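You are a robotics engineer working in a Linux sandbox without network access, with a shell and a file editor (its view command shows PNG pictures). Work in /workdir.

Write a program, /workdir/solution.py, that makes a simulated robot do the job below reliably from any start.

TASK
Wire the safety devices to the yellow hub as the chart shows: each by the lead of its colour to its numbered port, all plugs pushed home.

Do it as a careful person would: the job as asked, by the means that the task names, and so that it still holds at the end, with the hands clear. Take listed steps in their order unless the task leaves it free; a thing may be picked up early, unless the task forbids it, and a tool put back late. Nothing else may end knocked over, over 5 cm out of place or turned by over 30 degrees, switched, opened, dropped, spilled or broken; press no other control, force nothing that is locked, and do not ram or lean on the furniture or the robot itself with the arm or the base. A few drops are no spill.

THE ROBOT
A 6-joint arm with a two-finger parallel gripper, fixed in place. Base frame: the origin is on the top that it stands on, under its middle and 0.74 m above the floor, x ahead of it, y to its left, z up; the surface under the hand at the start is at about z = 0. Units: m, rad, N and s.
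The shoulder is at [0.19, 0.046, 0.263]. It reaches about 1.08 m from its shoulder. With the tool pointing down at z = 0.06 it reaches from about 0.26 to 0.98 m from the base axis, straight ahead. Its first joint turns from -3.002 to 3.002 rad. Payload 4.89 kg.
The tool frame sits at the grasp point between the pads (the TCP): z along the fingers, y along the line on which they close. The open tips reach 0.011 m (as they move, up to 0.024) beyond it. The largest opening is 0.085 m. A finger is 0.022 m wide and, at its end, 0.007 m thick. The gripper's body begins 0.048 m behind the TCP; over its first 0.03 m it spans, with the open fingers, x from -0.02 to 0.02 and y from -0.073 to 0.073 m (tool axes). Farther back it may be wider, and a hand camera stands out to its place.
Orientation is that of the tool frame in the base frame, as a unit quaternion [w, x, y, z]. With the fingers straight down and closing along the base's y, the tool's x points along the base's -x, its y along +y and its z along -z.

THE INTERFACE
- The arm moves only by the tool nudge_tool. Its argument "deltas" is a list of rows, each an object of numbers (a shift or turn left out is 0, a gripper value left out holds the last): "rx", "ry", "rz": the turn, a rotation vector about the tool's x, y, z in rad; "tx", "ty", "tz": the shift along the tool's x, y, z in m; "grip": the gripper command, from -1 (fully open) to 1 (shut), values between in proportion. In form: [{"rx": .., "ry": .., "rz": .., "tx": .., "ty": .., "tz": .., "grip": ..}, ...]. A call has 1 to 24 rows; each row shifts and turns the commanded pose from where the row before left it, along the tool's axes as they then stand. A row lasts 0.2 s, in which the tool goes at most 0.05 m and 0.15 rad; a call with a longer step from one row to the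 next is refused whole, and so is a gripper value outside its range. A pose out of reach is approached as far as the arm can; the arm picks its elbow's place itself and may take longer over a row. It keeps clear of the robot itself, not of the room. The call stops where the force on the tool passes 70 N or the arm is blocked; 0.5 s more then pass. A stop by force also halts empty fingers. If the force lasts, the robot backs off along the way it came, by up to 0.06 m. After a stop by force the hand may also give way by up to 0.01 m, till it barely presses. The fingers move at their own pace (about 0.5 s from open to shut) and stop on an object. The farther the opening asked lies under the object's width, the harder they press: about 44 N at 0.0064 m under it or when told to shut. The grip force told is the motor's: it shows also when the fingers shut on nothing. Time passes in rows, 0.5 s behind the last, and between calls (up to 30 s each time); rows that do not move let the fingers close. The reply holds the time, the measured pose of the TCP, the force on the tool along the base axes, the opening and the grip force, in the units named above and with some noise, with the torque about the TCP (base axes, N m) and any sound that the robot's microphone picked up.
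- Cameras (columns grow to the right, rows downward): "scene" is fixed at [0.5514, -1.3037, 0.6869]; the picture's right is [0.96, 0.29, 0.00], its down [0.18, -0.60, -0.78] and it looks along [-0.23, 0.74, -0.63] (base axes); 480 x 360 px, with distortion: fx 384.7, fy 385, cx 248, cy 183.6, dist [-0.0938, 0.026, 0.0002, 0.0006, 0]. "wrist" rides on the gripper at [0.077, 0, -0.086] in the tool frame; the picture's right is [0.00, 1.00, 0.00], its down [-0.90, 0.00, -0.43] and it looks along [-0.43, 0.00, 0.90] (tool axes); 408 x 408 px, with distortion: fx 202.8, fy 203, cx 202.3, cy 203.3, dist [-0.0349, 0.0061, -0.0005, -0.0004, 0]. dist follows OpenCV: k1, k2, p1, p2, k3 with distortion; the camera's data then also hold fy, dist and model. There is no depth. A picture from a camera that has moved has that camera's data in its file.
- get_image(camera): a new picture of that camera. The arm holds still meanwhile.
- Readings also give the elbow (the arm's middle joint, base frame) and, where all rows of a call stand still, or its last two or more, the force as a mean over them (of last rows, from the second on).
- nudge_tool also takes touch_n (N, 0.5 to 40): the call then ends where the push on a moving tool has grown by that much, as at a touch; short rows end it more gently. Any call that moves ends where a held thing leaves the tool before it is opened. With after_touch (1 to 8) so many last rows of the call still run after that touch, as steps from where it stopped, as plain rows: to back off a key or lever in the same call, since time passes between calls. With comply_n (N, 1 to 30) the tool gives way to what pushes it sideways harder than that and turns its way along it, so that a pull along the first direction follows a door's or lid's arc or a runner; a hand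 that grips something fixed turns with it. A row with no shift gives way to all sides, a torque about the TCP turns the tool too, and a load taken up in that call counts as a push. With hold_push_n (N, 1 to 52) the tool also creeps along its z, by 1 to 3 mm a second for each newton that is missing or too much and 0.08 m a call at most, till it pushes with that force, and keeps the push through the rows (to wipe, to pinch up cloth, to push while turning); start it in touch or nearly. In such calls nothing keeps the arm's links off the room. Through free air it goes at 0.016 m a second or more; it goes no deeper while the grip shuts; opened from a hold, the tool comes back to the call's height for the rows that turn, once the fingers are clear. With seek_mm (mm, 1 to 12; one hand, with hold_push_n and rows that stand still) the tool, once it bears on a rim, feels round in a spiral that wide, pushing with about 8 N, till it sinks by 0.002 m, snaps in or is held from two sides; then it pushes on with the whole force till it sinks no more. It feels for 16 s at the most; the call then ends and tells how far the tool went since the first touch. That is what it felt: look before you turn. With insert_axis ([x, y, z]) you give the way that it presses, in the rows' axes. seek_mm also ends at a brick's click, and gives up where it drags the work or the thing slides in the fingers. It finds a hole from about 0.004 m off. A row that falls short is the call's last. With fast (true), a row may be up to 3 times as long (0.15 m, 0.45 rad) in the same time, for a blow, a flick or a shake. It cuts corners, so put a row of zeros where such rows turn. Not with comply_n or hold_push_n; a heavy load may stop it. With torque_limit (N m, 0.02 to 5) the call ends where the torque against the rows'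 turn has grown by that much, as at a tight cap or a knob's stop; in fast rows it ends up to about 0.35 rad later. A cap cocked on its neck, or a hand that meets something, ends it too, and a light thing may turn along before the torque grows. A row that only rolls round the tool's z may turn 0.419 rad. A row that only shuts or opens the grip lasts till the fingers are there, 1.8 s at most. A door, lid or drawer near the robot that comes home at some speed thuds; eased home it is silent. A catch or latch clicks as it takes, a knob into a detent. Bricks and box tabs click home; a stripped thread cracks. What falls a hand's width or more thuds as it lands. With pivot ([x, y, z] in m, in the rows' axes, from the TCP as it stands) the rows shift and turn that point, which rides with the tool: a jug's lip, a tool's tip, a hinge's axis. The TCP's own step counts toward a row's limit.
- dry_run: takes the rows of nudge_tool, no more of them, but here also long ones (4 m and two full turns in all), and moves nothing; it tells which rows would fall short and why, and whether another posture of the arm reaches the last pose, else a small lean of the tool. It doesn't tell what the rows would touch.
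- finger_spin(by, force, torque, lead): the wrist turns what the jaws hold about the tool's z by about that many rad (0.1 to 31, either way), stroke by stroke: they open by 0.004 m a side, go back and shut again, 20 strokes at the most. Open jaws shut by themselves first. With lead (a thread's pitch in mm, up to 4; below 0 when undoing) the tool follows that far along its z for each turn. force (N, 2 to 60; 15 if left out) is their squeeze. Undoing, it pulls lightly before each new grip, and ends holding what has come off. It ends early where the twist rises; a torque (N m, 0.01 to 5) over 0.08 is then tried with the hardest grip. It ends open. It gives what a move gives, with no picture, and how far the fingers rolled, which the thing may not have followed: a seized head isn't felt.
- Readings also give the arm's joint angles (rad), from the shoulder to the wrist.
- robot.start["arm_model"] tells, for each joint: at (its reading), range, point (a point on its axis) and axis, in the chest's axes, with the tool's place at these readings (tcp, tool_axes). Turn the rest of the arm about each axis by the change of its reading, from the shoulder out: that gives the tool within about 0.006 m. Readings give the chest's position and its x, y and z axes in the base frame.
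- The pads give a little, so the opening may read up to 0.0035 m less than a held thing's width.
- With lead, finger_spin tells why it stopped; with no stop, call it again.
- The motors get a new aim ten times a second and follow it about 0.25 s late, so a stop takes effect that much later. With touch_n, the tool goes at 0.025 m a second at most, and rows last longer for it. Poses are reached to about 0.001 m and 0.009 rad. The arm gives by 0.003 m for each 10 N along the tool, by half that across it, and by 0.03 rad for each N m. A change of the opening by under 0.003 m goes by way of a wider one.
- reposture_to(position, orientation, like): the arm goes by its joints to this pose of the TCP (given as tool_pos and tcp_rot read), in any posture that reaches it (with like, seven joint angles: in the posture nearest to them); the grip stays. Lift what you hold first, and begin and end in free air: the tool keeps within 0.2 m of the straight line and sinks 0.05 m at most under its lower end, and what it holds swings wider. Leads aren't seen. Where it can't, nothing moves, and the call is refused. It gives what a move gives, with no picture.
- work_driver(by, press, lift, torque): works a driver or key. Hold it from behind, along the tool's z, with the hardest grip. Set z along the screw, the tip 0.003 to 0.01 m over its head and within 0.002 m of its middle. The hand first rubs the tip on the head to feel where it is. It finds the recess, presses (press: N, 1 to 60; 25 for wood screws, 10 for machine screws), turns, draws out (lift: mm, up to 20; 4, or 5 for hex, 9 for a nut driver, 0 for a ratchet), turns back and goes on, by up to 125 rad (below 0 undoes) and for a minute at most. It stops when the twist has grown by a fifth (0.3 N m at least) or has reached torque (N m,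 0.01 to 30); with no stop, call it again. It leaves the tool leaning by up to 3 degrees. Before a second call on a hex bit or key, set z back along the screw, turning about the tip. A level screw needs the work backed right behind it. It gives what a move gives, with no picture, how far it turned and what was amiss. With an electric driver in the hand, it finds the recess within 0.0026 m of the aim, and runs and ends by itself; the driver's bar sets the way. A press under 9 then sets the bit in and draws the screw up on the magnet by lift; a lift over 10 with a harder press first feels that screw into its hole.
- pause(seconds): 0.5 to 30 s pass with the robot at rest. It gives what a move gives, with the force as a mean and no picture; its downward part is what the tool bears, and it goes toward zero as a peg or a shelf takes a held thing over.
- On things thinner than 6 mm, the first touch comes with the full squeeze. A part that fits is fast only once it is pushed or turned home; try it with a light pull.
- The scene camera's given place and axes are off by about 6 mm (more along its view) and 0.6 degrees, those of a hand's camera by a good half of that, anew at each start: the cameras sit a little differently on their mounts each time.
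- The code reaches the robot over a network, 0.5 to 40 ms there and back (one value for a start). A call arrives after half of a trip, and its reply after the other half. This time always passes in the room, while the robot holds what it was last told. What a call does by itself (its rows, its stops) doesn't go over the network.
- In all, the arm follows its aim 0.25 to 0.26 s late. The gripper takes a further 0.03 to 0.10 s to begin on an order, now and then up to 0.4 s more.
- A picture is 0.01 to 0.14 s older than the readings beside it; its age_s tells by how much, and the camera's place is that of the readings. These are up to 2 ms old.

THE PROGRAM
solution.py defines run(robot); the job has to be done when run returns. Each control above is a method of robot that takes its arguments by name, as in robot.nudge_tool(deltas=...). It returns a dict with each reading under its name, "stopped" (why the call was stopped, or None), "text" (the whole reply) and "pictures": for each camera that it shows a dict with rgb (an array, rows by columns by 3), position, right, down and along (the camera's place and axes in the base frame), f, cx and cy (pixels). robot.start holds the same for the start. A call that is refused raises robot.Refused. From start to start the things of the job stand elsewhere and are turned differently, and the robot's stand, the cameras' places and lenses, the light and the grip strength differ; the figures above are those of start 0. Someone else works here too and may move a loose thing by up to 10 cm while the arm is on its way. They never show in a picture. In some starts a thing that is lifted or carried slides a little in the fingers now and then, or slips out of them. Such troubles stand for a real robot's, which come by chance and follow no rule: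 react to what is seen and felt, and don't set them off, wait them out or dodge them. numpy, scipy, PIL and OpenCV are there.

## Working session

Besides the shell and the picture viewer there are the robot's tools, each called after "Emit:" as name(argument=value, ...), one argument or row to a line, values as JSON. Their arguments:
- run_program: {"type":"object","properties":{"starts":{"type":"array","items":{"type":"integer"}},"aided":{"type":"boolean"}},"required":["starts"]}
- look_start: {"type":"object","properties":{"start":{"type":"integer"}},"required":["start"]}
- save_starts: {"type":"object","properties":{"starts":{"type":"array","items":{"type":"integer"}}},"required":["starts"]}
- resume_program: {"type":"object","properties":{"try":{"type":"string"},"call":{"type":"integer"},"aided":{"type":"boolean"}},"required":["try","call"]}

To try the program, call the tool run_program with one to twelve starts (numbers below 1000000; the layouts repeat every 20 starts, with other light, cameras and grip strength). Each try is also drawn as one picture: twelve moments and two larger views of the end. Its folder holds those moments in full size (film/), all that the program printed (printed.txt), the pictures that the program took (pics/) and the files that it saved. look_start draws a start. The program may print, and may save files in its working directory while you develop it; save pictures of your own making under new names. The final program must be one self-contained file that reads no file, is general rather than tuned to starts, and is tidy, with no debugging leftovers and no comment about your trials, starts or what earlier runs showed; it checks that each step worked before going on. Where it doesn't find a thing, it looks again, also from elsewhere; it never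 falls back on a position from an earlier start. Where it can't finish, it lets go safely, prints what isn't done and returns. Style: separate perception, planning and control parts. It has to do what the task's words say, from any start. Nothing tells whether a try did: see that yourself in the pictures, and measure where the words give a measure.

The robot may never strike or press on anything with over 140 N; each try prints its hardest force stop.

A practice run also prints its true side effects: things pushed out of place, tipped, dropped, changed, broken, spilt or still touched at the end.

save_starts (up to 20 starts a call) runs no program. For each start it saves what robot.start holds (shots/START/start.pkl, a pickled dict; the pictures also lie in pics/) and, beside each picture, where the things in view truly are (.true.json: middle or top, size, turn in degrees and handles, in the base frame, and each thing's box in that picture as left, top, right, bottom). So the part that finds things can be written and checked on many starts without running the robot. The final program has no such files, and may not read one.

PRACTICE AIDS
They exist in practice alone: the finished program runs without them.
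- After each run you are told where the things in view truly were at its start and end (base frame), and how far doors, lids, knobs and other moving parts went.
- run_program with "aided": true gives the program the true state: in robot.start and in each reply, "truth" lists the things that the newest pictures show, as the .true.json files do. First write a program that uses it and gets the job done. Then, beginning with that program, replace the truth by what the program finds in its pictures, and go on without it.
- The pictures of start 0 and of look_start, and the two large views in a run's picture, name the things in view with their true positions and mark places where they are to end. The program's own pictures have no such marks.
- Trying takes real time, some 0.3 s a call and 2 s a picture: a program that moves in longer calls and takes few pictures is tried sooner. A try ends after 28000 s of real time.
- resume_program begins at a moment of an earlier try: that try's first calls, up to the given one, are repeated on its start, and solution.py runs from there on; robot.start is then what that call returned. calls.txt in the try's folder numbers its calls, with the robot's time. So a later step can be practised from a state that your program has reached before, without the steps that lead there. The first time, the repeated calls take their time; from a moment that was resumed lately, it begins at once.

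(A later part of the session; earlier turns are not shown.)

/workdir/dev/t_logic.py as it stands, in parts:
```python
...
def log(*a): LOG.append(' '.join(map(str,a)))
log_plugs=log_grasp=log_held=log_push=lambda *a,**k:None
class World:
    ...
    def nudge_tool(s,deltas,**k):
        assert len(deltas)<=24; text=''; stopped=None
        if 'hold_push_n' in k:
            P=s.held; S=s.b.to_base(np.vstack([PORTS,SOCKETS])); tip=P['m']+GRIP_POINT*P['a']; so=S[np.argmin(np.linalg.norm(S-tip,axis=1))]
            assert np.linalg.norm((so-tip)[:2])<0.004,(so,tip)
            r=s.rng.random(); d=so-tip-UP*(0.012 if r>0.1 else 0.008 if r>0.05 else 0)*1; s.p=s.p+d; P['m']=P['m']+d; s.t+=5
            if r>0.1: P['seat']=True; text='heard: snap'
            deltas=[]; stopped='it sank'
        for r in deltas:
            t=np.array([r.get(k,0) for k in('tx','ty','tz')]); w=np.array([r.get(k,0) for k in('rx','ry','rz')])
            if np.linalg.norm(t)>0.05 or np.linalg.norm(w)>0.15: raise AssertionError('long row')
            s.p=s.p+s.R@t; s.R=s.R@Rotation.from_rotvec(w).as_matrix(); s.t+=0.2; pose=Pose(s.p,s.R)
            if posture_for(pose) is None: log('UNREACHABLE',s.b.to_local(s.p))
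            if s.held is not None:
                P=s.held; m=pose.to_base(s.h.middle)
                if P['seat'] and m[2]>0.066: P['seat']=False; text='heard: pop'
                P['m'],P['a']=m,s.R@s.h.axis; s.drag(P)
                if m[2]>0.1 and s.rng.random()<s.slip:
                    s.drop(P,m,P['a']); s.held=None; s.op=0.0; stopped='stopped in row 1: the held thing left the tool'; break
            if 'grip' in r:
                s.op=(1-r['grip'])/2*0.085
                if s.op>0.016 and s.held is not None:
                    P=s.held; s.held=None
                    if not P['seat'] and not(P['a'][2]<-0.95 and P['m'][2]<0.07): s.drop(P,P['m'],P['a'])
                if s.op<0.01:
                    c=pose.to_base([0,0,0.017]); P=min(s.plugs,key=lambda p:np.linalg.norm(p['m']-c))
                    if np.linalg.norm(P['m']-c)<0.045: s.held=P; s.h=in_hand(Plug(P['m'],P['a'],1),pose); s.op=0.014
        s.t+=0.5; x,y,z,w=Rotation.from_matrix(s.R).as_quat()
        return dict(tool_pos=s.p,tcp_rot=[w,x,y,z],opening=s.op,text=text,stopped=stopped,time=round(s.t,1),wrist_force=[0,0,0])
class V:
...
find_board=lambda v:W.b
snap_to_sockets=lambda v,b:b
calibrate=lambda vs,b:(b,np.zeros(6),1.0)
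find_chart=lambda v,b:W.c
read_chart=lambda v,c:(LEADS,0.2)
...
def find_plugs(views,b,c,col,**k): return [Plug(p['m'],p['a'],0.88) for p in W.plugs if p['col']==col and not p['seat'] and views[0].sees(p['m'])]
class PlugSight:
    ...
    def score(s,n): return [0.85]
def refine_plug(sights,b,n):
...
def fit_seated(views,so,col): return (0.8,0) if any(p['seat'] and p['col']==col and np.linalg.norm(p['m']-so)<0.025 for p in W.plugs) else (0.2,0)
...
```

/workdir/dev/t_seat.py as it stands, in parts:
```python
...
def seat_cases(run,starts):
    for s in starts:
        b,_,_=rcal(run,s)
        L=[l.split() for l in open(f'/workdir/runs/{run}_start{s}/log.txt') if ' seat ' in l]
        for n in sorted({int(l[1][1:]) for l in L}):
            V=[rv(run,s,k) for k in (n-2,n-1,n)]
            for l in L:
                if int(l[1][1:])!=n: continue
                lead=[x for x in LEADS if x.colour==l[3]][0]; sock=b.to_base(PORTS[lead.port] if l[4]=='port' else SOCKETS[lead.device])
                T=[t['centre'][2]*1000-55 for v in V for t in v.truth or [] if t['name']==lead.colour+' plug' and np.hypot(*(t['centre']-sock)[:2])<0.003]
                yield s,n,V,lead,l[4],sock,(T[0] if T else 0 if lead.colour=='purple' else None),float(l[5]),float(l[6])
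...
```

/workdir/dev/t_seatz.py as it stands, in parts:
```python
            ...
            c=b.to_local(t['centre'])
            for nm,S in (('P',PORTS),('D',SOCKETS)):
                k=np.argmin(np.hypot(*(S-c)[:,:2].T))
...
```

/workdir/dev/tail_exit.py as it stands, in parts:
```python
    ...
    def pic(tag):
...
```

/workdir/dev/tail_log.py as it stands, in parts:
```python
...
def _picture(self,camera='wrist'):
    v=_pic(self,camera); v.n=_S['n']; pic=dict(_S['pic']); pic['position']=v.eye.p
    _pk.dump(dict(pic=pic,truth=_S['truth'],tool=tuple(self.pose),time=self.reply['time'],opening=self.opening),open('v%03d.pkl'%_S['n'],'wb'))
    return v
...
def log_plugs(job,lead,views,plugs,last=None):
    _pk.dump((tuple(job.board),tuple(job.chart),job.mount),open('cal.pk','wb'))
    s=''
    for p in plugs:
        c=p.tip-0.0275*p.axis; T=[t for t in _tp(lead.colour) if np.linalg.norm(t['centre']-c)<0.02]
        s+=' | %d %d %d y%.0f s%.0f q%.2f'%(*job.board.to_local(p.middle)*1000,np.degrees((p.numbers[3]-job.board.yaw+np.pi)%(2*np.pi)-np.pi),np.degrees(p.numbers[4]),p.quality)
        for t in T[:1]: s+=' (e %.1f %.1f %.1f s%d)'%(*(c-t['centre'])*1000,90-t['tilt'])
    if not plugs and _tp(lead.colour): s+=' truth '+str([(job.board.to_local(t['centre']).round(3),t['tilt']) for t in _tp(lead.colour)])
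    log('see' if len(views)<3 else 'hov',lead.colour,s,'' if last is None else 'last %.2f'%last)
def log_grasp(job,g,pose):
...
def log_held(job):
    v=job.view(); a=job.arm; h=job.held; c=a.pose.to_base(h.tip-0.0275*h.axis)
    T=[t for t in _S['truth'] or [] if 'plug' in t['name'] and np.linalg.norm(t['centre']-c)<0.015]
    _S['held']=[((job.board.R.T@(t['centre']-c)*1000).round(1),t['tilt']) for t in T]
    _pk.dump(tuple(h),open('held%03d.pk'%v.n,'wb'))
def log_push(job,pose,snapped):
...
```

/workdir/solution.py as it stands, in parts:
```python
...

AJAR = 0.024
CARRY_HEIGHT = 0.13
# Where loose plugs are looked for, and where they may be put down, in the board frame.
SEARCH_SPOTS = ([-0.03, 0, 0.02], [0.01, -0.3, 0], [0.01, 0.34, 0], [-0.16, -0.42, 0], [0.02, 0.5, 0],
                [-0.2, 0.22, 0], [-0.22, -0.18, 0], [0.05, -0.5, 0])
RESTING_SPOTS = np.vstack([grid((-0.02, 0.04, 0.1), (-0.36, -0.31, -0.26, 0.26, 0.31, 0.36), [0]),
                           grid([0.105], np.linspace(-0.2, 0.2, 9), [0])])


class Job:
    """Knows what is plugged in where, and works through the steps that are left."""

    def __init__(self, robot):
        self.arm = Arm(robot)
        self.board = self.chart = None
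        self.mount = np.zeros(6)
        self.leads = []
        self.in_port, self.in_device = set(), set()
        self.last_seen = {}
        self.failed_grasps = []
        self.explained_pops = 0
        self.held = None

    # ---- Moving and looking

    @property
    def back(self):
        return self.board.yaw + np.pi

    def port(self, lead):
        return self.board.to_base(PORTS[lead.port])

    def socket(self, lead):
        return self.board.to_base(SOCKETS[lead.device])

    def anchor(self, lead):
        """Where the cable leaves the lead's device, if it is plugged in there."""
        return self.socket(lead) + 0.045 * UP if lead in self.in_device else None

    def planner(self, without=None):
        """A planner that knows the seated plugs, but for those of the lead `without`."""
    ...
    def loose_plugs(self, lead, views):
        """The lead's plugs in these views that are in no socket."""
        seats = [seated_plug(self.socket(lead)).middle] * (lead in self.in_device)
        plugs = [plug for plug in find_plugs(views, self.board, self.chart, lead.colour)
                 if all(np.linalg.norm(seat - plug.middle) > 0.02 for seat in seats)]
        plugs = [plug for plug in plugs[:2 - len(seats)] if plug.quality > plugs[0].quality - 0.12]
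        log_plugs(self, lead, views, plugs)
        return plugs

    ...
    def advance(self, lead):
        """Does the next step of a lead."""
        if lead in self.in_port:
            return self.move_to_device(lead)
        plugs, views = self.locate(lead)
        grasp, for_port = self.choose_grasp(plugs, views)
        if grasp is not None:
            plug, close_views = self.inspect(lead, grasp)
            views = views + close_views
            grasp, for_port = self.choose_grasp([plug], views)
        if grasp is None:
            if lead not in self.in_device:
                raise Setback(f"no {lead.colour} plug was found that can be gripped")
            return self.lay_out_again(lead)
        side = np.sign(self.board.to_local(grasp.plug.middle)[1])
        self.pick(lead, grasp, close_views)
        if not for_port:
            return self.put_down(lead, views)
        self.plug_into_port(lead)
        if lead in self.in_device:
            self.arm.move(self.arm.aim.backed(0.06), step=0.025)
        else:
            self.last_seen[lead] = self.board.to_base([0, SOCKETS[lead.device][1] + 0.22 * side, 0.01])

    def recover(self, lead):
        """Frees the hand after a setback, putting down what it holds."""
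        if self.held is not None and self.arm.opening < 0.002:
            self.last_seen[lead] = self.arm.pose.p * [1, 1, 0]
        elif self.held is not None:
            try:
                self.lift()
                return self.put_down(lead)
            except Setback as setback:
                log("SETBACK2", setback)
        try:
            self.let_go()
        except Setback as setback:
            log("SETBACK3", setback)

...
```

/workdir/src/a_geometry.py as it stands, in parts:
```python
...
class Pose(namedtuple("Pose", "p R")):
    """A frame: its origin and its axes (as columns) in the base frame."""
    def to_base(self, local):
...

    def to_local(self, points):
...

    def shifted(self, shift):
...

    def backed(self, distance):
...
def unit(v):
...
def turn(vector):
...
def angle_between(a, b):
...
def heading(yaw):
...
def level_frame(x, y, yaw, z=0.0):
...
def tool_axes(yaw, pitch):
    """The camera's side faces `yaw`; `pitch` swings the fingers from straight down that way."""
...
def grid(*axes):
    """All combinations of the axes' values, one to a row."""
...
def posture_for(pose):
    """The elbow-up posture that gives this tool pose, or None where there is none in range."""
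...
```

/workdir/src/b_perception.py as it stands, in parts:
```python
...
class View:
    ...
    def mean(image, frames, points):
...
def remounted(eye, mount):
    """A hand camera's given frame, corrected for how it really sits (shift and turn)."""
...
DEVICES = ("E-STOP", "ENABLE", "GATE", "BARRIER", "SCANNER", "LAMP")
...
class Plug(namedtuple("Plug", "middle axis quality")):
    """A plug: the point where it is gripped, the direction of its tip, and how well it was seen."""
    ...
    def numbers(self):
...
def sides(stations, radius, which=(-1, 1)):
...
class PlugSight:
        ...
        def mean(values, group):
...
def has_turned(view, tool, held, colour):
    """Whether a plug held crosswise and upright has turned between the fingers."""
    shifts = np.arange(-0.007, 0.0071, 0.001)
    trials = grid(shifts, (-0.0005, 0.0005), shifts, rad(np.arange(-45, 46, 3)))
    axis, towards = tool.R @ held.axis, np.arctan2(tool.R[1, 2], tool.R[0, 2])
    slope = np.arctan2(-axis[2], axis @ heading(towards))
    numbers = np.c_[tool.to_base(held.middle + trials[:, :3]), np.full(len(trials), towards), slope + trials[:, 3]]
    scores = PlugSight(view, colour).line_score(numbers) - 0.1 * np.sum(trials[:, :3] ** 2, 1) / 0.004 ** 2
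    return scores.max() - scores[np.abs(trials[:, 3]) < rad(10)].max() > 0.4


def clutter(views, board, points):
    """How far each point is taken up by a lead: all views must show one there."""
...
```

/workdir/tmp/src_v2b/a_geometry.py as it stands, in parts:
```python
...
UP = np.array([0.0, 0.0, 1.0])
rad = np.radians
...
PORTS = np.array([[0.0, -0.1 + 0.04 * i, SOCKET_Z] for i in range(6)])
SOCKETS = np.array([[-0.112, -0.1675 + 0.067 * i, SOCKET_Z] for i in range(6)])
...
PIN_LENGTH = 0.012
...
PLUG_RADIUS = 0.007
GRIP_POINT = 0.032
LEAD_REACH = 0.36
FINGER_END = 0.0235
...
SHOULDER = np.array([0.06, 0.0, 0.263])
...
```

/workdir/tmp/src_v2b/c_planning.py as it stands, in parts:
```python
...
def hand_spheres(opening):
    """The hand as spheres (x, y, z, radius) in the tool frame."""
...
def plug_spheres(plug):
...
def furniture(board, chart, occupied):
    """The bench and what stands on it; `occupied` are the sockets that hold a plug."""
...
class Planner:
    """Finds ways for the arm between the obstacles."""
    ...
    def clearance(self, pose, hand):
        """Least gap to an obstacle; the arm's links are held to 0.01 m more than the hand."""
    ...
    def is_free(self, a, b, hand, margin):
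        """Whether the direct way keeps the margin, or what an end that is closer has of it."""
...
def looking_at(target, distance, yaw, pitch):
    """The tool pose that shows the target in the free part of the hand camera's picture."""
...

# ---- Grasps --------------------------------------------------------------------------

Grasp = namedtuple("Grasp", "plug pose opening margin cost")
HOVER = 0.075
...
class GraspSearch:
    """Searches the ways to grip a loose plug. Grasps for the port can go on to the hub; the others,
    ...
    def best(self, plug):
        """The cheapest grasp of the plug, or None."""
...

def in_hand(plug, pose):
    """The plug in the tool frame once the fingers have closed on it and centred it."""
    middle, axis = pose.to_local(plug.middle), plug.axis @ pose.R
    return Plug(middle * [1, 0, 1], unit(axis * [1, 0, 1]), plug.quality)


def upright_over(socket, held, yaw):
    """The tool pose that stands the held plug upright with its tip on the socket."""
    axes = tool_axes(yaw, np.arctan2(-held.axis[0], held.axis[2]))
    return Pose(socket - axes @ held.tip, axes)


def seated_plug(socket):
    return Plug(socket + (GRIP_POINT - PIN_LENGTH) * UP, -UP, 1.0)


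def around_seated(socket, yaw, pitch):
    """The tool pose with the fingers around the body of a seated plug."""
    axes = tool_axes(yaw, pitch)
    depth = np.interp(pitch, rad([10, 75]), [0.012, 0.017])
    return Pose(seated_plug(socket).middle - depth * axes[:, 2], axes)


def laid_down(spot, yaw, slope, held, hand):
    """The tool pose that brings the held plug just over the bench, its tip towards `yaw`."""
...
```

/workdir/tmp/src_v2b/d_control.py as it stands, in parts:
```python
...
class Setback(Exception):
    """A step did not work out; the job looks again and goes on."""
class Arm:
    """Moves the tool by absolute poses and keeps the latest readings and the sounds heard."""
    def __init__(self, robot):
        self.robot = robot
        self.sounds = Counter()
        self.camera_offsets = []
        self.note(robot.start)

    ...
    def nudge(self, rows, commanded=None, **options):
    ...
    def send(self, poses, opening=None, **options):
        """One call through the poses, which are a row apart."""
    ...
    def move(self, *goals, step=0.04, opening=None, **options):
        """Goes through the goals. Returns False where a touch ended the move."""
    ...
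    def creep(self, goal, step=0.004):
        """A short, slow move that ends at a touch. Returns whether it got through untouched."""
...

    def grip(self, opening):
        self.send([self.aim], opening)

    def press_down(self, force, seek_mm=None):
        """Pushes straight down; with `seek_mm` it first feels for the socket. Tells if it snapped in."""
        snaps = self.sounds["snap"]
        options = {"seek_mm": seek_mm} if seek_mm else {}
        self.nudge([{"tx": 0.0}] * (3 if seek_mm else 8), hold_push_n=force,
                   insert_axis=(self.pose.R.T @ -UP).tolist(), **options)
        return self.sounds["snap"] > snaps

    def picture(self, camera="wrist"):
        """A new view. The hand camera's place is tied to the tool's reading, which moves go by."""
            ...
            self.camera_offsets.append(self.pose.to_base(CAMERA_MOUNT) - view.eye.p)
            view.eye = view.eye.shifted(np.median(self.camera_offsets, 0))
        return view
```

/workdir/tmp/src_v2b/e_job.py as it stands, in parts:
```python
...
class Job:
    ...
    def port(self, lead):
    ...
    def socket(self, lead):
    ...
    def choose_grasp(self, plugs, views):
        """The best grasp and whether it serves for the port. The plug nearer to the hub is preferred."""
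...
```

```bash
cd /workdir && sed -i 's/\.max() > 0\.4$/.max() > 0.3/' src/b_perception.py && python3 - <<'EOF'
C='src/c_planning.py'
s=open(C).read()
s=s.replace('''# ---- Grasps --------------------------------------------------------------------------
''','''def pair_of_views(planner, hand, target, distance):
    """Two tool poses, side by side, that show the target; none where the arm can't get there."""
    options = grid([0.15, 0.4, 0.65, 0.9, -0.15], [0, 0.5, -0.5, 1.0, -1.0, 1.6, -1.6], [0, 0.05])
    for pitch, swing, more in sorted(options, key=lambda o: abs(o[0] - 0.15) + 0.5 * abs(o[1]) + 4 * o[2]):
        middle = looking_at(target, distance + more, planner.board.yaw + np.pi + swing, pitch)
        pair = [middle.shifted(side * 0.055 * middle.R[:, 1]) for side in (-1, 1)]
        if all(planner.clearance(pose, hand) > 0.02 for pose in pair):
            return pair
    return []


def close_views(planner, hand, grip):
    """Tool poses that show the place of a grip closely from both sides."""
    poses = []
    for side in (-1, 1):
        for sideways, back in ((0.1, 0.11), (0.07, 0.11), (0.07, 0.15), (0.04, 0.11), (0, 0.11), (0, HOVER)):
            pose = grip.backed(back).shifted(side * sideways * grip.R[:, 1])
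            if planner.clearance(pose, hand) > 0.02 and pose.p[2] > 0.09:
                poses.append(pose)
                break
    return poses or [grip.backed(HOVER)]


def ways_out(planner, hand, start):
    """Routes that take the open hand off a device's plug: straight up, or first aside, out from
    under a loop that lies over it."""
    board, low = planner.board, start.backed(0.045)
    outward = np.sign(board.to_local(start.p)[1])
    routes = []
    for ahead, aside in ((0, 0), (0.03, 0.06), (0.03, -0.06), (0.13, 0.08), (0.13, -0.08), (0.16, 0)):
        corner = low.shifted(board.R @ [ahead, outward * aside, 0])
        top = corner.backed(0.09).shifted(0.02 * board.R[:, 0])
        if not routes or (planner.clearance(top, hand) > 0.005 and planner.is_free(low, corner, hand, 0.002)):
            routes.append([low, corner, top] if routes else [top])
    return routes


# ---- Grasps --------------------------------------------------------------------------
''')
s=s.replace('''def in_hand(plug, pose):''','''def choose_grasp(planner, plugs, views, failures):
    """The best grasp and whether it serves for the port. The plug nearer to the hub is preferred."""
    def remoteness(plug):
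        return 8 * np.linalg.norm(plug.middle - planner.board.p)

    options, least = [], min(map(remoteness, plugs), default=0)
    for for_port, detour in ((True, 0.0), (False, 2.0)):
        if all(cost > detour + 0.5 for cost, _, _ in options):
            search = GraspSearch(planner, views, failures, for_port)
            options += [(grasp.cost + detour + remoteness(grasp.plug) - least, grasp, for_port)
                        for grasp in map(search.best, plugs) if grasp]
    return min(options, key=lambda option: option[0], default=(0, None, False))[1:]


def in_hand(plug, pose):''')
s=s.replace('''def upright_over(socket, held, yaw):
    """The tool pose that stands the held plug upright with its tip on the socket."""
    axes = tool_axes(yaw, np.arctan2(-held.axis[0], held.axis[2]))
    return Pose(socket - axes @ held.tip, axes)


def seated_plug(socket):
    return Plug(socket + (GRIP_POINT - PIN_LENGTH) * UP, -UP, 1.0)


def around_seated(socket, yaw, pitch):''','''def upright_over(place, held, yaw):
    """The tool pose that stands the held plug upright with its tip on the place."""
    axes = tool_axes(yaw, np.arctan2(-held.axis[0], held.axis[2]))
    return Pose(place - axes @ held.tip, axes)


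def seated_plug(place):
    return Plug(place + (GRIP_POINT - PIN_LENGTH) * UP, -UP, 1.0)


def around_seated(place, yaw, pitch):''').replace("seated_plug(socket).middle - depth","seated_plug(place).middle - depth")
s+='''

# Where a plug may be put down, in the board frame. The strip in front of the hub is near the
# bench's edge, so it only serves for a lead that is held by its other end.
SIDE_SPOTS = grid((-0.06, -0.01, 0.04), (-0.36, -0.31, -0.26, 0.26, 0.31, 0.36), [0])
FRONT_SPOTS = grid([0.095], np.r_[np.linspace(-0.2, 0.2, 9), -0.26, 0.26], [0])


def resting_pose(planner, tool, held, hand, anchor, views):
    """A tool pose that lays the held plug where it can be gripped well for the port, or None."""
    board, search = planner.board, GraspSearch(planner, [], [], True)
    here, axis = tool.to_base(held.middle), tool.R @ held.axis
    spots = SIDE_SPOTS if anchor is None else np.vstack([SIDE_SPOTS, FRONT_SPOTS])
    options = []
    for spot, swing in itertools.product(board.to_base(spots), rad(np.arange(-90, 91, 30))):
        lying = Plug(spot + PLUG_RADIUS * UP, heading(board.yaw + swing), 1.0)
        if anchor is None or 0.15 < np.linalg.norm(spot - anchor) < LEAD_REACH - 0.07:
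            room = level_frame(*spot[:2], board.yaw + swing).to_base(
                grid(np.linspace(-0.03, 0.03, 5), np.linspace(-0.025, 0.025, 9), [0.004]))
            away = axis if anchor is None else unit(spot - anchor)
            options.append((np.linalg.norm(spot - here) + 0.08 * angle_between(lying.axis, away)
                            + 0.6 * clutter(views, board, room).mean(), lying))
    for _, lying in sorted(options, key=lambda option: option[0])[:60]:
        grasp = search.best(lying)
        for slope in (0, 0.4, 0.8, 1.2) if grasp and grasp.cost < 0.7 else ():
            pose = laid_down(lying.middle - PLUG_RADIUS * UP, lying.numbers[3], slope, held, hand)
            if min(planner.clearance(pose.shifted(height * UP), hand_spheres(0.03)) for height in (0.002, 0.06)) > 0:
                return pose
    return None


# ---- The order of the work -----------------------------------------------------------

SEARCH_SPOTS = np.array([[0.01, -0.3, 0], [0.01, 0.34, 0], [-0.03, 0, 0.02], [-0.16, -0.42, 0], [0.02, 0.5, 0],
                         [-0.2, 0.22, 0], [-0.22, -0.18, 0], [0.05, -0.5, 0]])


class Bench:
    """What is known: the frames, the leads, the sockets they are in and where their loose ends lie."""

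    def __init__(self):
        self.board = self.chart = None
        self.leads = []
        self.seated = {}
        self.last_seen = {}

    @property
    def back(self):
        return self.board.yaw + np.pi

    def place(self, socket):
        return self.board.to_base(SOCKETS[socket])

    def sockets_of(self, lead):
        return [socket for socket, other in self.seated.items() if other == lead]

    def anchor(self, lead):
        """Where the cable leaves the lead's seated plug, if it has one."""
        return next((self.place(socket) + 0.045 * UP for socket in self.sockets_of(lead)), None)

    def planner(self):
        return Planner(self.board, furniture(self.board, self.chart, SOCKETS[list(self.seated)]))

    def goals(self):
        """Each socket with its lead: first the devices, then the ports, from the middle outwards."""
        pairs = [(socket, lead) for lead in self.leads for socket in (lead.device, lead.port)]
        return sorted(pairs, key=lambda pair: (pair[0] in PORTS, round(abs(SOCKETS[pair[0]][1]), 3), pair[0]))

    def open_goals(self):
        return [(socket, lead) for socket, lead in self.goals() if self.seated.get(socket) != lead]

    def spare_ports(self, lead):
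        """The free ports in which to change grip, first the outermost on the side of the lead's device."""
        side = np.sign(SOCKETS[lead.device][1])
        return sorted((port for port in PORTS if port not in self.seated), key=lambda port: -side * SOCKETS[port][1])

    def lies_across(self, lead, plug):
        """Whether the plug lies on the other side of the board than the lead's device."""
        return self.board.to_local(plug.middle)[1] * SOCKETS[lead.device][1] < 0

    def places_to_search(self, lead):
        """Targets and distances to look from for a loose plug, likeliest first."""
        last, anchor = self.last_seen.get(lead), self.anchor(lead)
        looks = [(spot, 0.36) for spot in self.board.to_base(SEARCH_SPOTS)
                 if anchor is None or np.linalg.norm(spot - anchor) < LEAD_REACH + 0.1]
        if last is None:
            return looks
        if anchor is not None:
            way = (last - anchor) * [1, 1, 0]
            last = last - way * max(0, 1 - 0.27 / max(np.linalg.norm(way), 0.01))
        return [(last, 0.3)] + sorted(looks, key=lambda look: np.linalg.norm(look[0] - last))
'''
open(C,'w').write(s)
EOF
python3 -c "exec(open('/workdir/dev/lib.py').read()); print('ok')" 2>&1 | tail -2
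```

```text
ok
```

```bash
cd /workdir && sed -i 's/^LEADS=.*/LEADS=[Lead("red",6,1),Lead("green",7,3),Lead("blue",8,0),Lead("orange",9,5),Lead("white",10,2),Lead("purple",11,4)]/' dev/t_seat.py dev/t_logic.py && sed -i "s/PORTS\[lead.port\]/SOCKETS[lead.port]/" dev/t_seat.py && sed -i "s/(('P',PORTS),('D',SOCKETS))/(('P',SOCKETS[:6]),('D',SOCKETS[6:]))/" dev/t_seatz.py && sed -i 's/np.vstack(\[PORTS,SOCKETS\])/SOCKETS/' dev/t_logic.py && cat > dev/t_seat2.py <<'EOF'
import sys; sys.path.insert(0,'/workdir/dev')
from t_seat import *
R=[]
for s,n,V,lead,kind,sock,T,q,h in seat_cases('011',(0,2,4,5,6,10,14,18)):
    q2,h2=fit_seated(V,sock,lead.colour); h2*=1000; R.append((T,h2,q2,kind))
    if T is None or T>0.5 or h2>1.6 or q2<0.62: print(s,n,lead.colour[:3],kind[0],T,'%.2f %.1f'%(q2,h2),end=' | ')
print()
for k in ('port','socket'):
    A=np.array([r[:3] for r in R if r[0] is not None and r[0]<0.5 and r[3]==k]); print(k,len(A),np.percentile(A,[0,5,50,95,100],axis=0).round(2).T[1:])
EOF
python3 dev/t_seat2.py
```

```text
2 169 gre p 0.0 0.84 2.5 | 2 169 red p None 0.27 2.0 | 2 172 blu p 0.0 0.77 2.0 | 2 221 blu p None 0.27 7.0 | 2 221 blu s 3.0 0.91 3.0 | 2 224 gre p 0.0 0.66 2.5 | 2 224 red s 1.0 0.86 0.5 | 2 224 blu s 3.0 0.91 3.5 | 4 117 gre p 0.0 0.82 2.0 | 4 117 blu p 0.0 0.86 2.5 | 5 256 gre p 0.0 0.88 2.0 | 5 256 red p 1.0 0.90 1.0 | 5 256 ora s 2.0 0.78 2.0 | 5 421 gre p 0.0 0.88 2.5 | 5 421 red p 1.0 0.90 0.5 | 5 421 ora s 2.0 0.78 2.0 | 6 109 blu p 0.0 0.88 2.0 | 6 109 gre p 3.0 0.85 6.0 | 10 66 whi p None 0.32 3.0 | 10 66 gre p 0.0 0.81 2.0 | 10 66 whi s 1.0 0.86 0.5 | 10 110 red p 1.0 0.84 1.5 | 10 110 blu p 0.0 0.88 2.0 | 10 110 gre p 0.0 0.83 2.5 | 10 110 whi s 1.0 0.74 1.5 | 10 119 red p 1.0 0.81 1.5 | 10 119 gre p 0.0 0.86 2.0 | 10 119 whi s 1.0 0.76 1.0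 | 14 86 whi p None 0.35 3.5 | 14 86 whi s 1.0 0.84 -1.0 | 14 120 gre p 0.0 0.84 2.0 | 14 120 blu p 0.0 0.85 2.5 | 14 120 whi s 1.0 0.83 0.0 | 14 134 gre p 0.0 0.82 2.5 | 14 134 blu p 0.0 0.85 2.0 | 14 134 whi s 1.0 0.82 -1.0 | 18 80 whi p None 0.31 3.0 | 18 80 gre p 0.0 0.82 2.0 | 18 80 whi s 1.0 0.86 0.5 | 18 114 gre p 0.0 0.83 3.0 | 18 114 whi s 1.0 0.85 0.5 | 18 201 pur p 0 0.24 0.0 | 18 201 pur s 0 0.79 2.5 | 18 201 whi s 1.0 0.87 0.5 | 18 210 pur p 0 0.67 2.0 | 18 210 red p 0.0 0.84 2.0 | 18 210 pur s 0 0.73 3.5 | 18 210 whi s 1.0 0.87 0.0 | 
port 91 [[-2.   -1.    0.5   2.5   3.  ]
 [ 0.24  0.66  0.84  0.9   0.91]]
socket 89 [[-2.   -1.    0.    1.5   3.5 ]
 [ 0.66  0.77  0.86  0.9   0.92]]
```

```bash
cd /workdir && python3 - <<'EOF'
D='src/d_control.py'
s=open(D).read()
s=s.replace('''        self.camera_offsets = []
''','''        self.mount, self.camera_offsets = np.zeros(6), []
''')
s=s.replace('''            view.eye = view.eye.shifted(np.median(self.camera_offsets, 0))
''','''            view.eye = remounted(view.eye.shifted(np.median(self.camera_offsets, 0)), self.mount)
''')
s=s.replace('''    def grip(self, opening):
        self.send([self.aim], opening)

    def press_down(self, force, seek_mm=None):
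        """Pushes straight down; with `seek_mm` it first feels for the socket. Tells if it snapped in."""
        snaps = self.sounds["snap"]
        options = {"seek_mm": seek_mm} if seek_mm else {}
        self.nudge([{"tx": 0.0}] * (3 if seek_mm else 8), hold_push_n=force,
                   insert_axis=(self.pose.R.T @ -UP).tolist(), **options)
        return self.sounds["snap"] > snaps
''','''    def feel_way(self, routes):
        """Takes the first route on which nothing catches; failing that, the first of all."""
        for route in routes:
            passed = [self.aim]
            for pose in route:
                if not self.move(pose, step=0.015, touch_n=3):
                    log("caught", len(passed), self.force, self.reply["torque"])
                    break
                passed.append(pose)
            else:
                return
            self.move(*passed[::-1], step=0.02)
        self.move(*routes[0], step=0.015)

    def grip(self, opening):
        self.send([self.aim], opening)

    def press_down(self, force, seek_mm=None):
        """Pushes straight down; with `seek_mm` it first feels for the socket."""
        options = {"seek_mm": seek_mm} if seek_mm else {}
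        self.nudge([{"tx": 0.0}] * (3 if seek_mm else 6), hold_push_n=force,
                   insert_axis=(self.pose.R.T @ -UP).tolist(), **options)
''')
s+='''

AJAR = 0.024
CARRY_HEIGHT = 0.13
SIDE_PITCH, TOP_PITCH = rad(70), rad(10)
# The pin's way around a socket, in the board frame, that pushes cables off it.
SWEEP = 0.001 * np.array([[0, 10, 0], [7, 7, 0], [10, 0, 0], [7, -7, 0], [0, -10, 0], [-5, -6, 0], [-5, 6, 0],
                          [0, 10, 0], [0, 0, 0]])


class Fitter:
    """The moves of the work: going about, picking up, putting down, plugging in and pulling out."""

    def __init__(self, arm, bench):
        self.arm, self.bench = arm, bench
        self.held = None
        self.taken_at = None
        self.own_pops = 0
        self.unsettled = False

    # ---- Going about

    def shape(self, opening=0.0):
        hand = hand_spheres(max(self.arm.opening, opening))
        return hand if self.held is None else np.vstack([hand, plug_spheres(self.held)])

    def travel(self, goal, *then, opening=None, anchor=None):
        for _ in range(2):
            way = self.bench.planner().way(self.arm.aim, goal, self.shape(opening or 0), anchor)
            if way is not None:
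                return self.arm.move(*way, *then, opening=opening, step=0.04 if self.held is None else 0.03)
            self.lift()
        raise Setback("no free way for the arm")

    def views_from(self, poses):
        views = []
        for pose in sorted(poses, key=lambda pose: np.linalg.norm(pose.p - self.arm.pose.p)):
            self.travel(pose)
            views.append(self.arm.picture())
        return views

    def lift(self):
        """Takes the hand up, as near to the carrying height as the arm gets."""
        planner, hand, start = self.bench.planner(), self.shape(), self.arm.aim.backed(0.03)
        radius = np.hypot(*(start.p - SHOULDER)[:2])
        inward = unit((start.p - SHOULDER) * [1, 1, 0]) * np.sign(0.6 - radius)
        for part, shift in itertools.product((1, 0.6, 0.3), (0, 0.04, 0.08)):
            top = start.shifted(part * max(CARRY_HEIGHT - start.p[2], 0) * UP + shift * inward)
            if planner.clearance(top, hand) > 0.01 and planner.is_free(start, top, hand, 0.01):
                return self.arm.move(start, top, step=0.025)
        return self.arm.move(start, step=0.02)

    def let_go(self):
        """Opens the fingers and takes the hand away."""
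        arm, bench = self.arm, self.bench
        self.held = None
        if arm.opening < AJAR - 0.003:
            arm.grip(AJAR)
        socket = np.argmin(np.linalg.norm(bench.place(slice(None)) - arm.pose.p, axis=1))
        if np.linalg.norm(seated_plug(bench.place(socket)).middle - arm.pose.p) > 0.04:
            self.lift()
        elif socket in DEVICE_SOCKETS:
            arm.feel_way(ways_out(bench.planner(), self.shape(), arm.aim))
        else:
            arm.move(arm.aim.backed(0.06), step=0.025)

    # ---- Picking up and putting down

    def is_holding(self):
        return 0.0115 < self.arm.opening < 0.0165

    def take(self, plug, grasp):
        """Grips the plug, which the open fingers are over, and lifts it."""
        arm = self.arm
        pose = grasp.pose.shifted((plug.middle - grasp.plug.middle) * [1, 1, 0])
        arm.move(pose.backed(0.014), step=0.02)
        if not arm.creep(pose):
            log("touched", arm.pose.to_local(pose.p), arm.force)
            arm.move(arm.pose.backed(0.0012), step=0.004)
        log_grasp(self, grasp, pose)
        if arm.pose.to_local(pose.p)[2] > grasp.margin - 0.0005:
            raise Setback("the fingers did not get around the plug")
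        arm.grip(0)
        on_cable = np.linalg.norm(arm.pose.to_base([0, 0, FINGER_END]) - plug.tip) > 0.05
        if not (self.is_holding() or on_cable and 0.002 < arm.opening < 0.0165):
            raise Setback(f"the grip failed {arm.opening}")
        self.held, self.taken_at = in_hand(plug, arm.pose), arm.pose
        self.lift()
        if not (self.is_holding() or on_cable):
            raise Setback(f"the plug did not come up with the fingers {arm.opening}")

    def put_down(self, lead, views=()):
        arm, bench = self.arm, self.bench
        pose = resting_pose(bench.planner(), arm.pose, self.held, self.shape(), bench.anchor(lead), views)
        if pose is None:
            raise Setback("no place to put the plug down")
        self.travel(pose.shifted(0.06 * UP), pose.shifted(0.015 * UP), anchor=bench.anchor(lead))
        arm.creep(pose)
        bench.last_seen[lead] = arm.pose.to_base(self.held.middle)
        log("put down", bench.board.to_local(bench.last_seen[lead]))
        self.let_go()

    def put_back(self):
        """Returns what the fingers have caught in place of a plug to where they took it."""
        self.held = None
        self.travel(self.taken_at.backed(0.05))
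        self.arm.creep(self.taken_at.backed(0.012), step=0.008)
        self.let_go()

    # ---- Plugging in and pulling out

    def plug_in(self, lead, socket):
        """Inserts the held plug, which is over the socket; the open fingers stay around it."""
        arm, bench = self.arm, self.bench
        self.unsettled, snaps = True, arm.sounds["snap"]
        for attempt, seek in enumerate((4, 6, 9)):
            pose = upright_over(bench.place(socket), self.held, bench.back)
            arm.move(pose.shifted(0.012 * UP), step=0.015)
            if not self.is_holding():
                raise Setback("the plug is no longer between the fingers")
            log_held(self)
            if self.held.axis[2] < 0.75 and has_turned(arm.picture(), arm.pose, self.held, lead.colour):
                raise Setback("the plug has turned between the fingers")
            if attempt:
                low = pose.shifted(0.002 * UP)
                arm.move(low, *[low.shifted(bench.board.R @ shift) for shift in SWEEP], step=0.006, touch_n=12)
                arm.move(pose.shifted(0.004 * UP), step=0.006)
            arm.press_down(20, seek)
            log_push(self, pose, arm.sounds["snap"] > snaps)
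            if arm.sounds["snap"] > snaps or pose.p[2] - arm.pose.p[2] > 0.005:
                arm.press_down(28)
                log("firm", round((arm.pose.p[2] - pose.p[2]) * 1000, 1), arm.sounds["snap"] > snaps)
                if arm.sounds["snap"] == snaps:
                    self.press_anew(socket)
            if arm.sounds["snap"] > snaps:
                bench.seated[socket] = lead
                self.held, self.unsettled = None, False
                return arm.grip(AJAR)
            arm.move(arm.aim.shifted(0.018 * UP), step=0.006)
        raise Setback("the plug did not go in")

    def press_anew(self, socket):
        """Takes a fresh grip on a plug that stands partly in the socket and pushes it home."""
        arm, place = self.arm, self.bench.place(socket) + 0.003 * UP
        pitch = np.arccos(-arm.pose.R[2, 2])
        self.held = None
        arm.grip(0.02)
        arm.creep(around_seated(place, self.bench.back, pitch))
        self.grip_seated(place)
        before = arm.pose
        arm.press_down(35, 1)
        log("anew", round((arm.pose.p[2] - before.p[2]) * 1000, 1))

    def come_around(self, socket, height=0.0):
        """Brings the open fingers around a seated plug: at the hub from the front, else from above."""
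        place = self.bench.place(socket) + height * UP
        pose = around_seated(place, self.bench.back, SIDE_PITCH if socket in PORTS else TOP_PITCH)
        self.travel(pose.backed(HOVER), opening=AJAR)
        if not (self.arm.move(pose.backed(0.02), step=0.015, touch_n=6) and self.arm.creep(pose, step=0.005)):
            raise Setback("the fingers did not get around the seated plug")

    def grip_seated(self, place):
        self.arm.grip(0)
        if not self.is_holding():
            raise Setback("the seated plug was not gripped")
        self.held = in_hand(seated_plug(place), self.arm.pose)

    def push_home(self, socket, height):
        """Pushes down a plug that stands in the socket."""
        self.come_around(socket, height)
        self.grip_seated(self.bench.place(socket) + height * UP)
        self.held = None
        before = self.arm.pose
        self.arm.press_down(30)
        log("home", socket, round(height * 1000, 1), round((self.arm.pose.p[2] - before.p[2]) * 1000, 1))
        self.let_go()

    def pull_out(self, socket):
        """Draws the seated plug that the fingers are around."""
        arm = self.arm
        self.unsettled, pops = True, arm.sounds["pop"]
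        self.grip_seated(self.bench.place(socket))
        self.taken_at = arm.pose.shifted(0.03 * UP)
        arm.move(self.taken_at, step=0.005)
        if not self.is_holding():
            self.held = None
            raise Setback("the fingers slid off the seated plug")
        self.own_pops += arm.sounds["pop"] > pops
        del self.bench.seated[socket]

    def plug_into_port(self, lead, port):
        """Carries the plug, which is held crosswise, to the port and inserts it."""
        bench = self.bench
        pose = upright_over(bench.place(port), self.held, bench.back)
        entries = [pose.shifted(ahead * bench.board.R[:, 0] + 0.05 * UP) for ahead in (0.05, 0.025, 0)]
        entry = next((entry for entry in entries if posture_for(entry) is not None), entries[-1])
        self.travel(entry, pose.shifted(0.025 * UP), anchor=bench.anchor(lead))
        self.plug_in(lead, port)

    def plug_into_device(self, lead):
        """Carries the plug, which is held from above, to the lead's device and inserts it."""
        arm, bench = self.arm, self.bench
        pose = upright_over(bench.place(lead.device), self.held, bench.back)
        start = arm.aim.shifted((pose.p[2] - arm.aim.p[2]) * UP)
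        routes = []
        for height, aside in ((0.05, 0), (0.1, 0), (0.07, 0.05), (0.07, -0.05)):
            middle = Pose((start.p + pose.p) / 2 + aside * bench.board.R[:, 1], pose.R)
            routes.append([way.shifted(height * UP) for way in ([start, middle, pose] if aside else [start, pose])])
        arm.feel_way(routes)
        self.plug_in(lead, lead.device)
        self.let_go()

    def move_to_device(self, lead, port):
        """Takes a grip from above on the plug in the port and moves it to the device."""
        arm, bench = self.arm, self.bench
        place, pitch = bench.place(port), np.arccos(-arm.pose.R[2, 2])
        self.unsettled = True
        if np.linalg.norm(around_seated(place, bench.back, pitch).p - arm.pose.p) > 0.02:
            pitch = SIDE_PITCH
            self.come_around(port)
        arm.move(*[around_seated(place, bench.back, p) for p in np.linspace(pitch, TOP_PITCH, 5)[1:]], step=0.02)
        self.pull_out(port)
        self.plug_into_device(lead)

    def lay_out_again(self, lead):
        """Lifts the lead by its device plug, so that its other end comes down in front of the hub."""
        log("lay out again")
        arm, bench = self.arm, self.bench
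        self.come_around(lead.device)
        self.pull_out(lead.device)
        spot = bench.board.to_base([0.08, 0.17 * np.sign(SOCKETS[lead.device][1]), 0])
        heights = [height for height in (0.44, 0.4, 0.36, 0.3)
                   if posture_for(Pose(spot + height * UP, arm.aim.R)) is not None] + [0.25]
        top = Pose(spot + heights[0] * UP, arm.aim.R)
        if not arm.move(arm.aim.shifted(0.1 * UP), top, step=0.02, touch_n=6):
            log("snagged")
        else:
            arm.move(Pose(spot + 0.25 * UP, top.R), step=0.02)
            bench.last_seen[lead] = spot
        self.travel(upright_over(bench.place(lead.device), self.held, bench.back).shifted(0.1 * UP))
        self.plug_into_device(lead)
'''
open(D,'w').write(s)
EOF
cat > src/e_job.py <<'EOF'

# ======================================================================================
# The job
# ======================================================================================

ROUNDS = 5
TRIES = 6
WELL_SEEN, BARELY_SEEN = 0.77, 0.68


class NotFound(Setback):
    """No plug of the lead was found that can be gripped."""


class Job:
    """Looks, decides on the next step, has it done and checks the outcome."""

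    def __init__(self, robot):
        self.arm, self.bench = Arm(robot), Bench()
        self.fitter = Fitter(self.arm, self.bench)
        self.failed_grasps = []
        self.staying = set()
        self.raised, self.pushed = {}, set()

    # ---- Getting to know the bench

    def survey(self):
        self.find_the_board()
        self.read_the_chart()
        bench = self.bench
        for spot in bench.board.to_base(SEARCH_SPOTS[:2]):
            views = self.views_of(spot, 0.4)
            for lead in bench.leads:
                plugs = [] if lead in bench.last_seen else self.loose_plugs(lead, views)
                if plugs and plugs[0].quality > WELL_SEEN:
                    bench.last_seen[lead] = np.mean([plug.middle for plug in plugs], 0)

    def find_the_board(self):
        arm, start = self.arm, self.arm.pose
        for swing, camera in itertools.product((0, 0.4, -0.25, 0.8), ("scene", "wrist")):
            ahead = turn(swing * UP) @ ((start.p - SHOULDER) * [1, 1, 0])
            lookout = Pose(SHOULDER * [1, 1, 0] + ahead + 0.36 * UP, turn(swing * UP) @ start.R)
            try:
                arm.move(arm.aim.shifted(max(0, 0.36 - arm.aim.p[2]) * UP), lookout, opening=AJAR)
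                arm.mount, self.bench.board = np.zeros(6), find_board(arm.picture(camera))
                if self.bench.board is not None and self.measure_the_board():
                    return
            except Setback as setback:
                log("SETBACK", setback)
        self.bench.board = None
        raise Setback("the hub was not found")

    def measure_the_board(self):
        """Finds the sockets' exact places. Returns whether the views agree on them."""
        bench, look = self.bench, self.fitter.views_from
        views = look([looking_at(bench.board.to_base([-0.09, 0, 0.04]), 0.36, bench.back, 0.55)])
        bench.board = snap_to_sockets(views[0], find_board(views[0]) or bench.board)
        for distance, swing, pitch in ((0.25, 0.7, 0.55), (0.25, 0, 1.05), (0.25, -0.7, 0.55), (0.24, 0, 0.05)):
            views += look([looking_at(bench.board.to_base([-0.04, 0, 0.04]), distance, bench.back + swing, pitch)])
        bench.board, self.arm.mount, agreement = calibrate(views, bench.board)
        log("board", bench.board.p, np.degrees(bench.board.yaw), self.arm.mount, agreement)
        return agreement > 0.5

    def read_the_chart(self):
        """Reads the chart, from further places as long as the reading is in doubt."""
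        bench, readings = self.bench, Counter()
        for distance, swing, pitch in ((0.38, 0, 0.95), (0.35, 0.3, 0.85), (0.35, -0.3, 0.85), (0.45, 0, 0.7)):
            pose = looking_at(bench.board.to_base([-0.3, 0, 0.11]), distance, bench.back + swing, pitch)
            if bench.planner().clearance(pose, self.fitter.shape()) < 0.01:
                continue
            view, = self.fitter.views_from([pose])
            chart = find_chart(view, bench.board)
            if chart is not None:
                leads, margin = read_chart(view, chart)
                log("chart", bench.board.to_local(chart.p), margin, [tuple(lead) for lead in leads])
                bench.chart = chart
                readings[tuple(leads)] += margin
                if readings[tuple(leads)] > 0.08:
                    break
        if not readings:
            raise Setback("the chart was not found")
        bench.leads = readings.most_common(1)[0][0]

    # ---- Finding a plug

    def views_of(self, target, distance):
        try:
            return self.fitter.views_from(pair_of_views(self.bench.planner(), self.fitter.shape(), target, distance))
        except Setback:
            return []

    def loose_plugs(self, lead, views):
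        """The lead's plugs in these views that are in no socket."""
        bench = self.bench
        seats = [seated_plug(bench.place(socket)).middle for socket in bench.seated]
        plugs = [plug for plug in find_plugs(views, bench.board, bench.chart, lead.colour)
                 if all(np.linalg.norm(seat - plug.middle) > 0.014 for seat in seats)]
        plugs = [plug for plug in plugs[:2 - len(bench.sockets_of(lead))] if plug.quality > plugs[0].quality - 0.12]
        log_plugs(self, lead, views, plugs)
        return plugs

    def locate(self, lead):
        """Looks where the lead should be, then elsewhere. Returns its loose plugs and the views."""
        sightings = []
        for target, distance in self.bench.places_to_search(lead):
            views = self.views_of(target, distance)
            plugs = self.loose_plugs(lead, views)
            if plugs and plugs[0].quality > BARELY_SEEN:
                sightings.append((plugs, views))
                if plugs[0].quality > WELL_SEEN:
                    break
        if not sightings:
            raise NotFound("no loose plug was seen")
        plugs, views = max(sightings, key=lambda sighting: sighting[0][0].quality)
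        self.bench.last_seen[lead] = np.mean([plug.middle for plug in plugs], 0)
        return plugs, views

    def grasp_for(self, plugs, views):
        grasp, for_port = choose_grasp(self.bench.planner(), plugs, views, self.failed_grasps)
        if grasp is None:
            raise NotFound("the plug lies where it can't be gripped")
        return grasp, for_port

    def look_closely(self, lead, plug, views):
        """The plug as these views show it, and how well the last of them agrees."""
        sights = [PlugSight(view, lead.colour) for view in views]
        plug = refine_plug(sights, self.bench.board, plug.numbers)
        return plug, sights[-1].score(plug.numbers[None])[0]

    def pick_up(self, lead):
        """Finds a loose plug of the lead and lifts it. Returns it as it lay, if the grip serves for a
        port; otherwise it is laid down in a better place."""
        fitter = self.fitter
        plugs, wide = self.locate(lead)
        grasp, _ = self.grasp_for(plugs, wide)
        close = fitter.views_from(close_views(self.bench.planner(), fitter.shape(), grasp.pose))
        plug, _ = self.look_closely(lead, grasp.plug, close)
        log_plugs(self, lead, close, [plug])
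        if plug.quality < 0.62:
            raise Setback("the plug is not where it seemed to be")
        grasp, for_port = self.grasp_for([plug], wide + close)
        self.failed_grasps.append(grasp.pose)
        fitter.travel(grasp.pose.backed(HOVER), opening=grasp.opening)
        plug, agreement = self.look_closely(lead, plug, close + [self.arm.picture()])
        log_plugs(self, lead, [0, 0, 0], [plug], agreement)
        if agreement < 0.55 or np.linalg.norm(plug.middle - grasp.plug.middle) > 0.005:
            raise Setback("the plug is no longer where it was seen")
        fitter.take(plug, grasp)
        self.failed_grasps.pop()
        if for_port:
            return plug
        fitter.put_down(lead, wide + close)
        return None

    # ---- Checking

    def check_seats(self):
        """Looks which plugs are in their sockets and which of these stand proud."""
        bench = self.bench
        self.fitter.own_pops, self.fitter.unsettled = self.arm.sounds["pop"], True
        target = bench.board.to_base([-0.05, 0, 0.06])
        views = self.fitter.views_from([looking_at(target, 0.25, bench.back + swing, pitch)
                                        for swing, pitch in ((-0.45, 0.95), (0, 1.1), (0.45, 0.95))])
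        self.raised = {}
        for socket, lead in {**dict(bench.goals()), **bench.seated}.items():
            quality, height = fit_seated(views, bench.place(socket), lead.colour)
            known = socket in bench.seated
            if known or quality > 0.5:
                log("seat", lead.colour, socket, known, round(quality, 2), round(height * 1000, 1))
            if known and quality < 0.5:
                del bench.seated[socket]
                bench.last_seen[lead] = bench.place(socket)
            elif not known and quality > 0.65 and len(bench.sockets_of(lead)) < 2:
                bench.seated[socket] = lead
                self.raised[socket] = max(height, 0)
            elif known and height > (0.0042 if socket in self.pushed else 0.0017):
                self.raised[socket] = height
        self.fitter.unsettled = False

    def push_raised_home(self):
        for socket, height in sorted(self.raised.items(), reverse=True):
            if self.attempt(self.fitter.push_home, socket, height):
                self.pushed.add(socket)

    # ---- The steps

    def port_for(self, lead, plug):
        """The port for the held plug. A lead that lies across from its device is first put into its own
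        port for good, since its loose end would otherwise be dragged in between hub and devices."""
        bench = self.bench
        if lead.device in bench.seated:
            return lead.port
        if lead.port not in bench.seated and bench.lies_across(lead, plug):
            self.staying.add(lead)
            return lead.port
        return bench.spare_ports(lead)[0]

    def advance(self, lead):
        """Does the next step of a lead."""
        bench, fitter = self.bench, self.fitter
        log("==", lead.colour, bench.sockets_of(lead))
        self.pushed.clear()
        if not bench.spare_ports(lead):
            self.staying.discard(lead)
        waiting = [port for port in bench.sockets_of(lead) if port != lead.port or lead not in self.staying]
        if waiting and lead.device not in bench.seated:
            return fitter.move_to_device(lead, waiting[0])
        try:
            plug = self.pick_up(lead)
        except NotFound:
            self.check_seats()
            if len(bench.sockets_of(lead)) == 2:
                return None
            if lead.device in bench.seated:
                return fitter.lay_out_again(lead)
            if lead not in self.staying:
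                raise
            return self.staying.discard(lead)
        if plug is not None:
            port = self.port_for(lead, plug)
            fitter.plug_into_port(lead, port)
            if port == lead.port and (lead.device in bench.seated or lead in self.staying):
                fitter.let_go()
        return None

    def free_the_hand(self, lead):
        """Puts down what the hand holds after a setback, and takes the hand away."""
        arm, fitter = self.arm, self.fitter
        try:
            if fitter.held is not None and fitter.is_holding():
                arm.move(arm.aim.shifted(0.02 * UP), step=0.01)
                fitter.lift()
                return fitter.put_down(lead)
            if fitter.held is not None:
                self.bench.last_seen[lead] = arm.pose.p * [1, 1, 0]
                if arm.opening > 0.002:
                    return fitter.put_back()
        except Setback as setback:
            log("SETBACK2", setback)
        try:
            fitter.let_go()
        except Setback as setback:
            log("SETBACK3", setback)

    def attempt(self, step, *arguments, lead=None):
        """Does a step. Returns whether it worked; if not, the hand is free again."""
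        try:
            step(*arguments)
            return True
        except Setback as setback:
            log("SETBACK", setback)
            self.free_the_hand(lead)
            return False

    def fill(self, socket, lead):
        """Gets the lead into the socket, or gives up for this round."""
        bench, fitter = self.bench, self.fitter
        for _ in range(TRIES):
            if bench.seated.get(socket) == lead:
                break
            mover = bench.seated.get(socket, lead)
            worked = self.attempt(self.advance, mover, lead=mover)
            if (fitter.unsettled and not worked) or self.arm.sounds["pop"] > fitter.own_pops:
                self.attempt(self.check_seats)

    def wire(self):
        for _ in range(ROUNDS):
            for socket, lead in self.bench.goals():
                self.fill(socket, lead)
            for _ in range(3):
                checked = self.attempt(self.check_seats)
                if checked and (self.bench.open_goals() or not self.raised):
                    break
                self.push_raised_home()
            if not self.bench.open_goals():
                break

    def finish(self):
        """Takes the hand clear and tells what is not done."""
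        bench = self.bench
        if bench.board is not None:
            self.attempt(self.fitter.travel, Pose(bench.board.to_base([0.13, 0, 0.3]), tool_axes(bench.back, 0.5)))
        for socket, lead in bench.goals():
            name = f"port {socket + 1}" if socket in PORTS else DEVICES[DEVICE_SOCKETS.index(socket)]
            if bench.seated.get(socket) != lead:
                print(f"Not done: the {lead.colour} lead is not plugged into {name}.")
            elif socket in self.raised:
                print(f"Not done: the {lead.colour} plug in {name} may not be fully home.")


def run(robot):
    job = Job(robot)
    try:
        job.survey()
        job.wire()
    except Setback as setback:
        print(f"Not done: {setback}.")
    job.finish()
EOF
python3 - <<'EOF'
p='/workdir/dev/tail_log.py'
s=open(p).read()
s=s.replace("tuple(job.board),tuple(job.chart),job.mount","tuple(job.bench.board),tuple(job.bench.chart),job.arm.mount").replace("job.board","job.bench.board")
s=s.replace("v=job.view(); a=job.arm","v=job.arm.picture(); a=job.arm")
s=s.replace("pic=dict(_S['pic']); pic['position']=v.eye.p","pic=dict(_S['pic']); pic['position']=pic['position']+(np.median(self.camera_offsets,0) if camera=='wrist' else 0)")
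s=s.replace("    _pk.dump(dict(pic=pic","    _S['view']=v; _pk.dump(dict(pic=pic")
open(p,'w').write(s)
EOF
sed -i 's/^def _picture(self,camera=.wrist.): W.pics/has_turned=lambda *a:False\n&/' dev/t_logic.py
sed -i "s/return dict(tool_pos=s.p,/return dict(torque=[0,0,0],tool_pos=s.p,/" dev/t_logic.py
python3 - <<'EOF'
p='/workdir/dev/t_logic.py'
s=open(p).read()
s=s.replace("        if 'hold_push_n' in k:\n","        if 'hold_push_n' in k and s.held['seat']: deltas=[]\n        elif 'hold_push_n' in k:\n")
open(p,'w').write(s)
EOF
time python3 dev/t_logic.py '(0,5)' 0
```

```text
0 12 sim 512 real 6 pics 87 unreach 0 {} 
5 12 sim 514 real 6 pics 86 unreach 0 {} 
real	0m12.812s
user	0m12.654s
sys	0m0.344s
```

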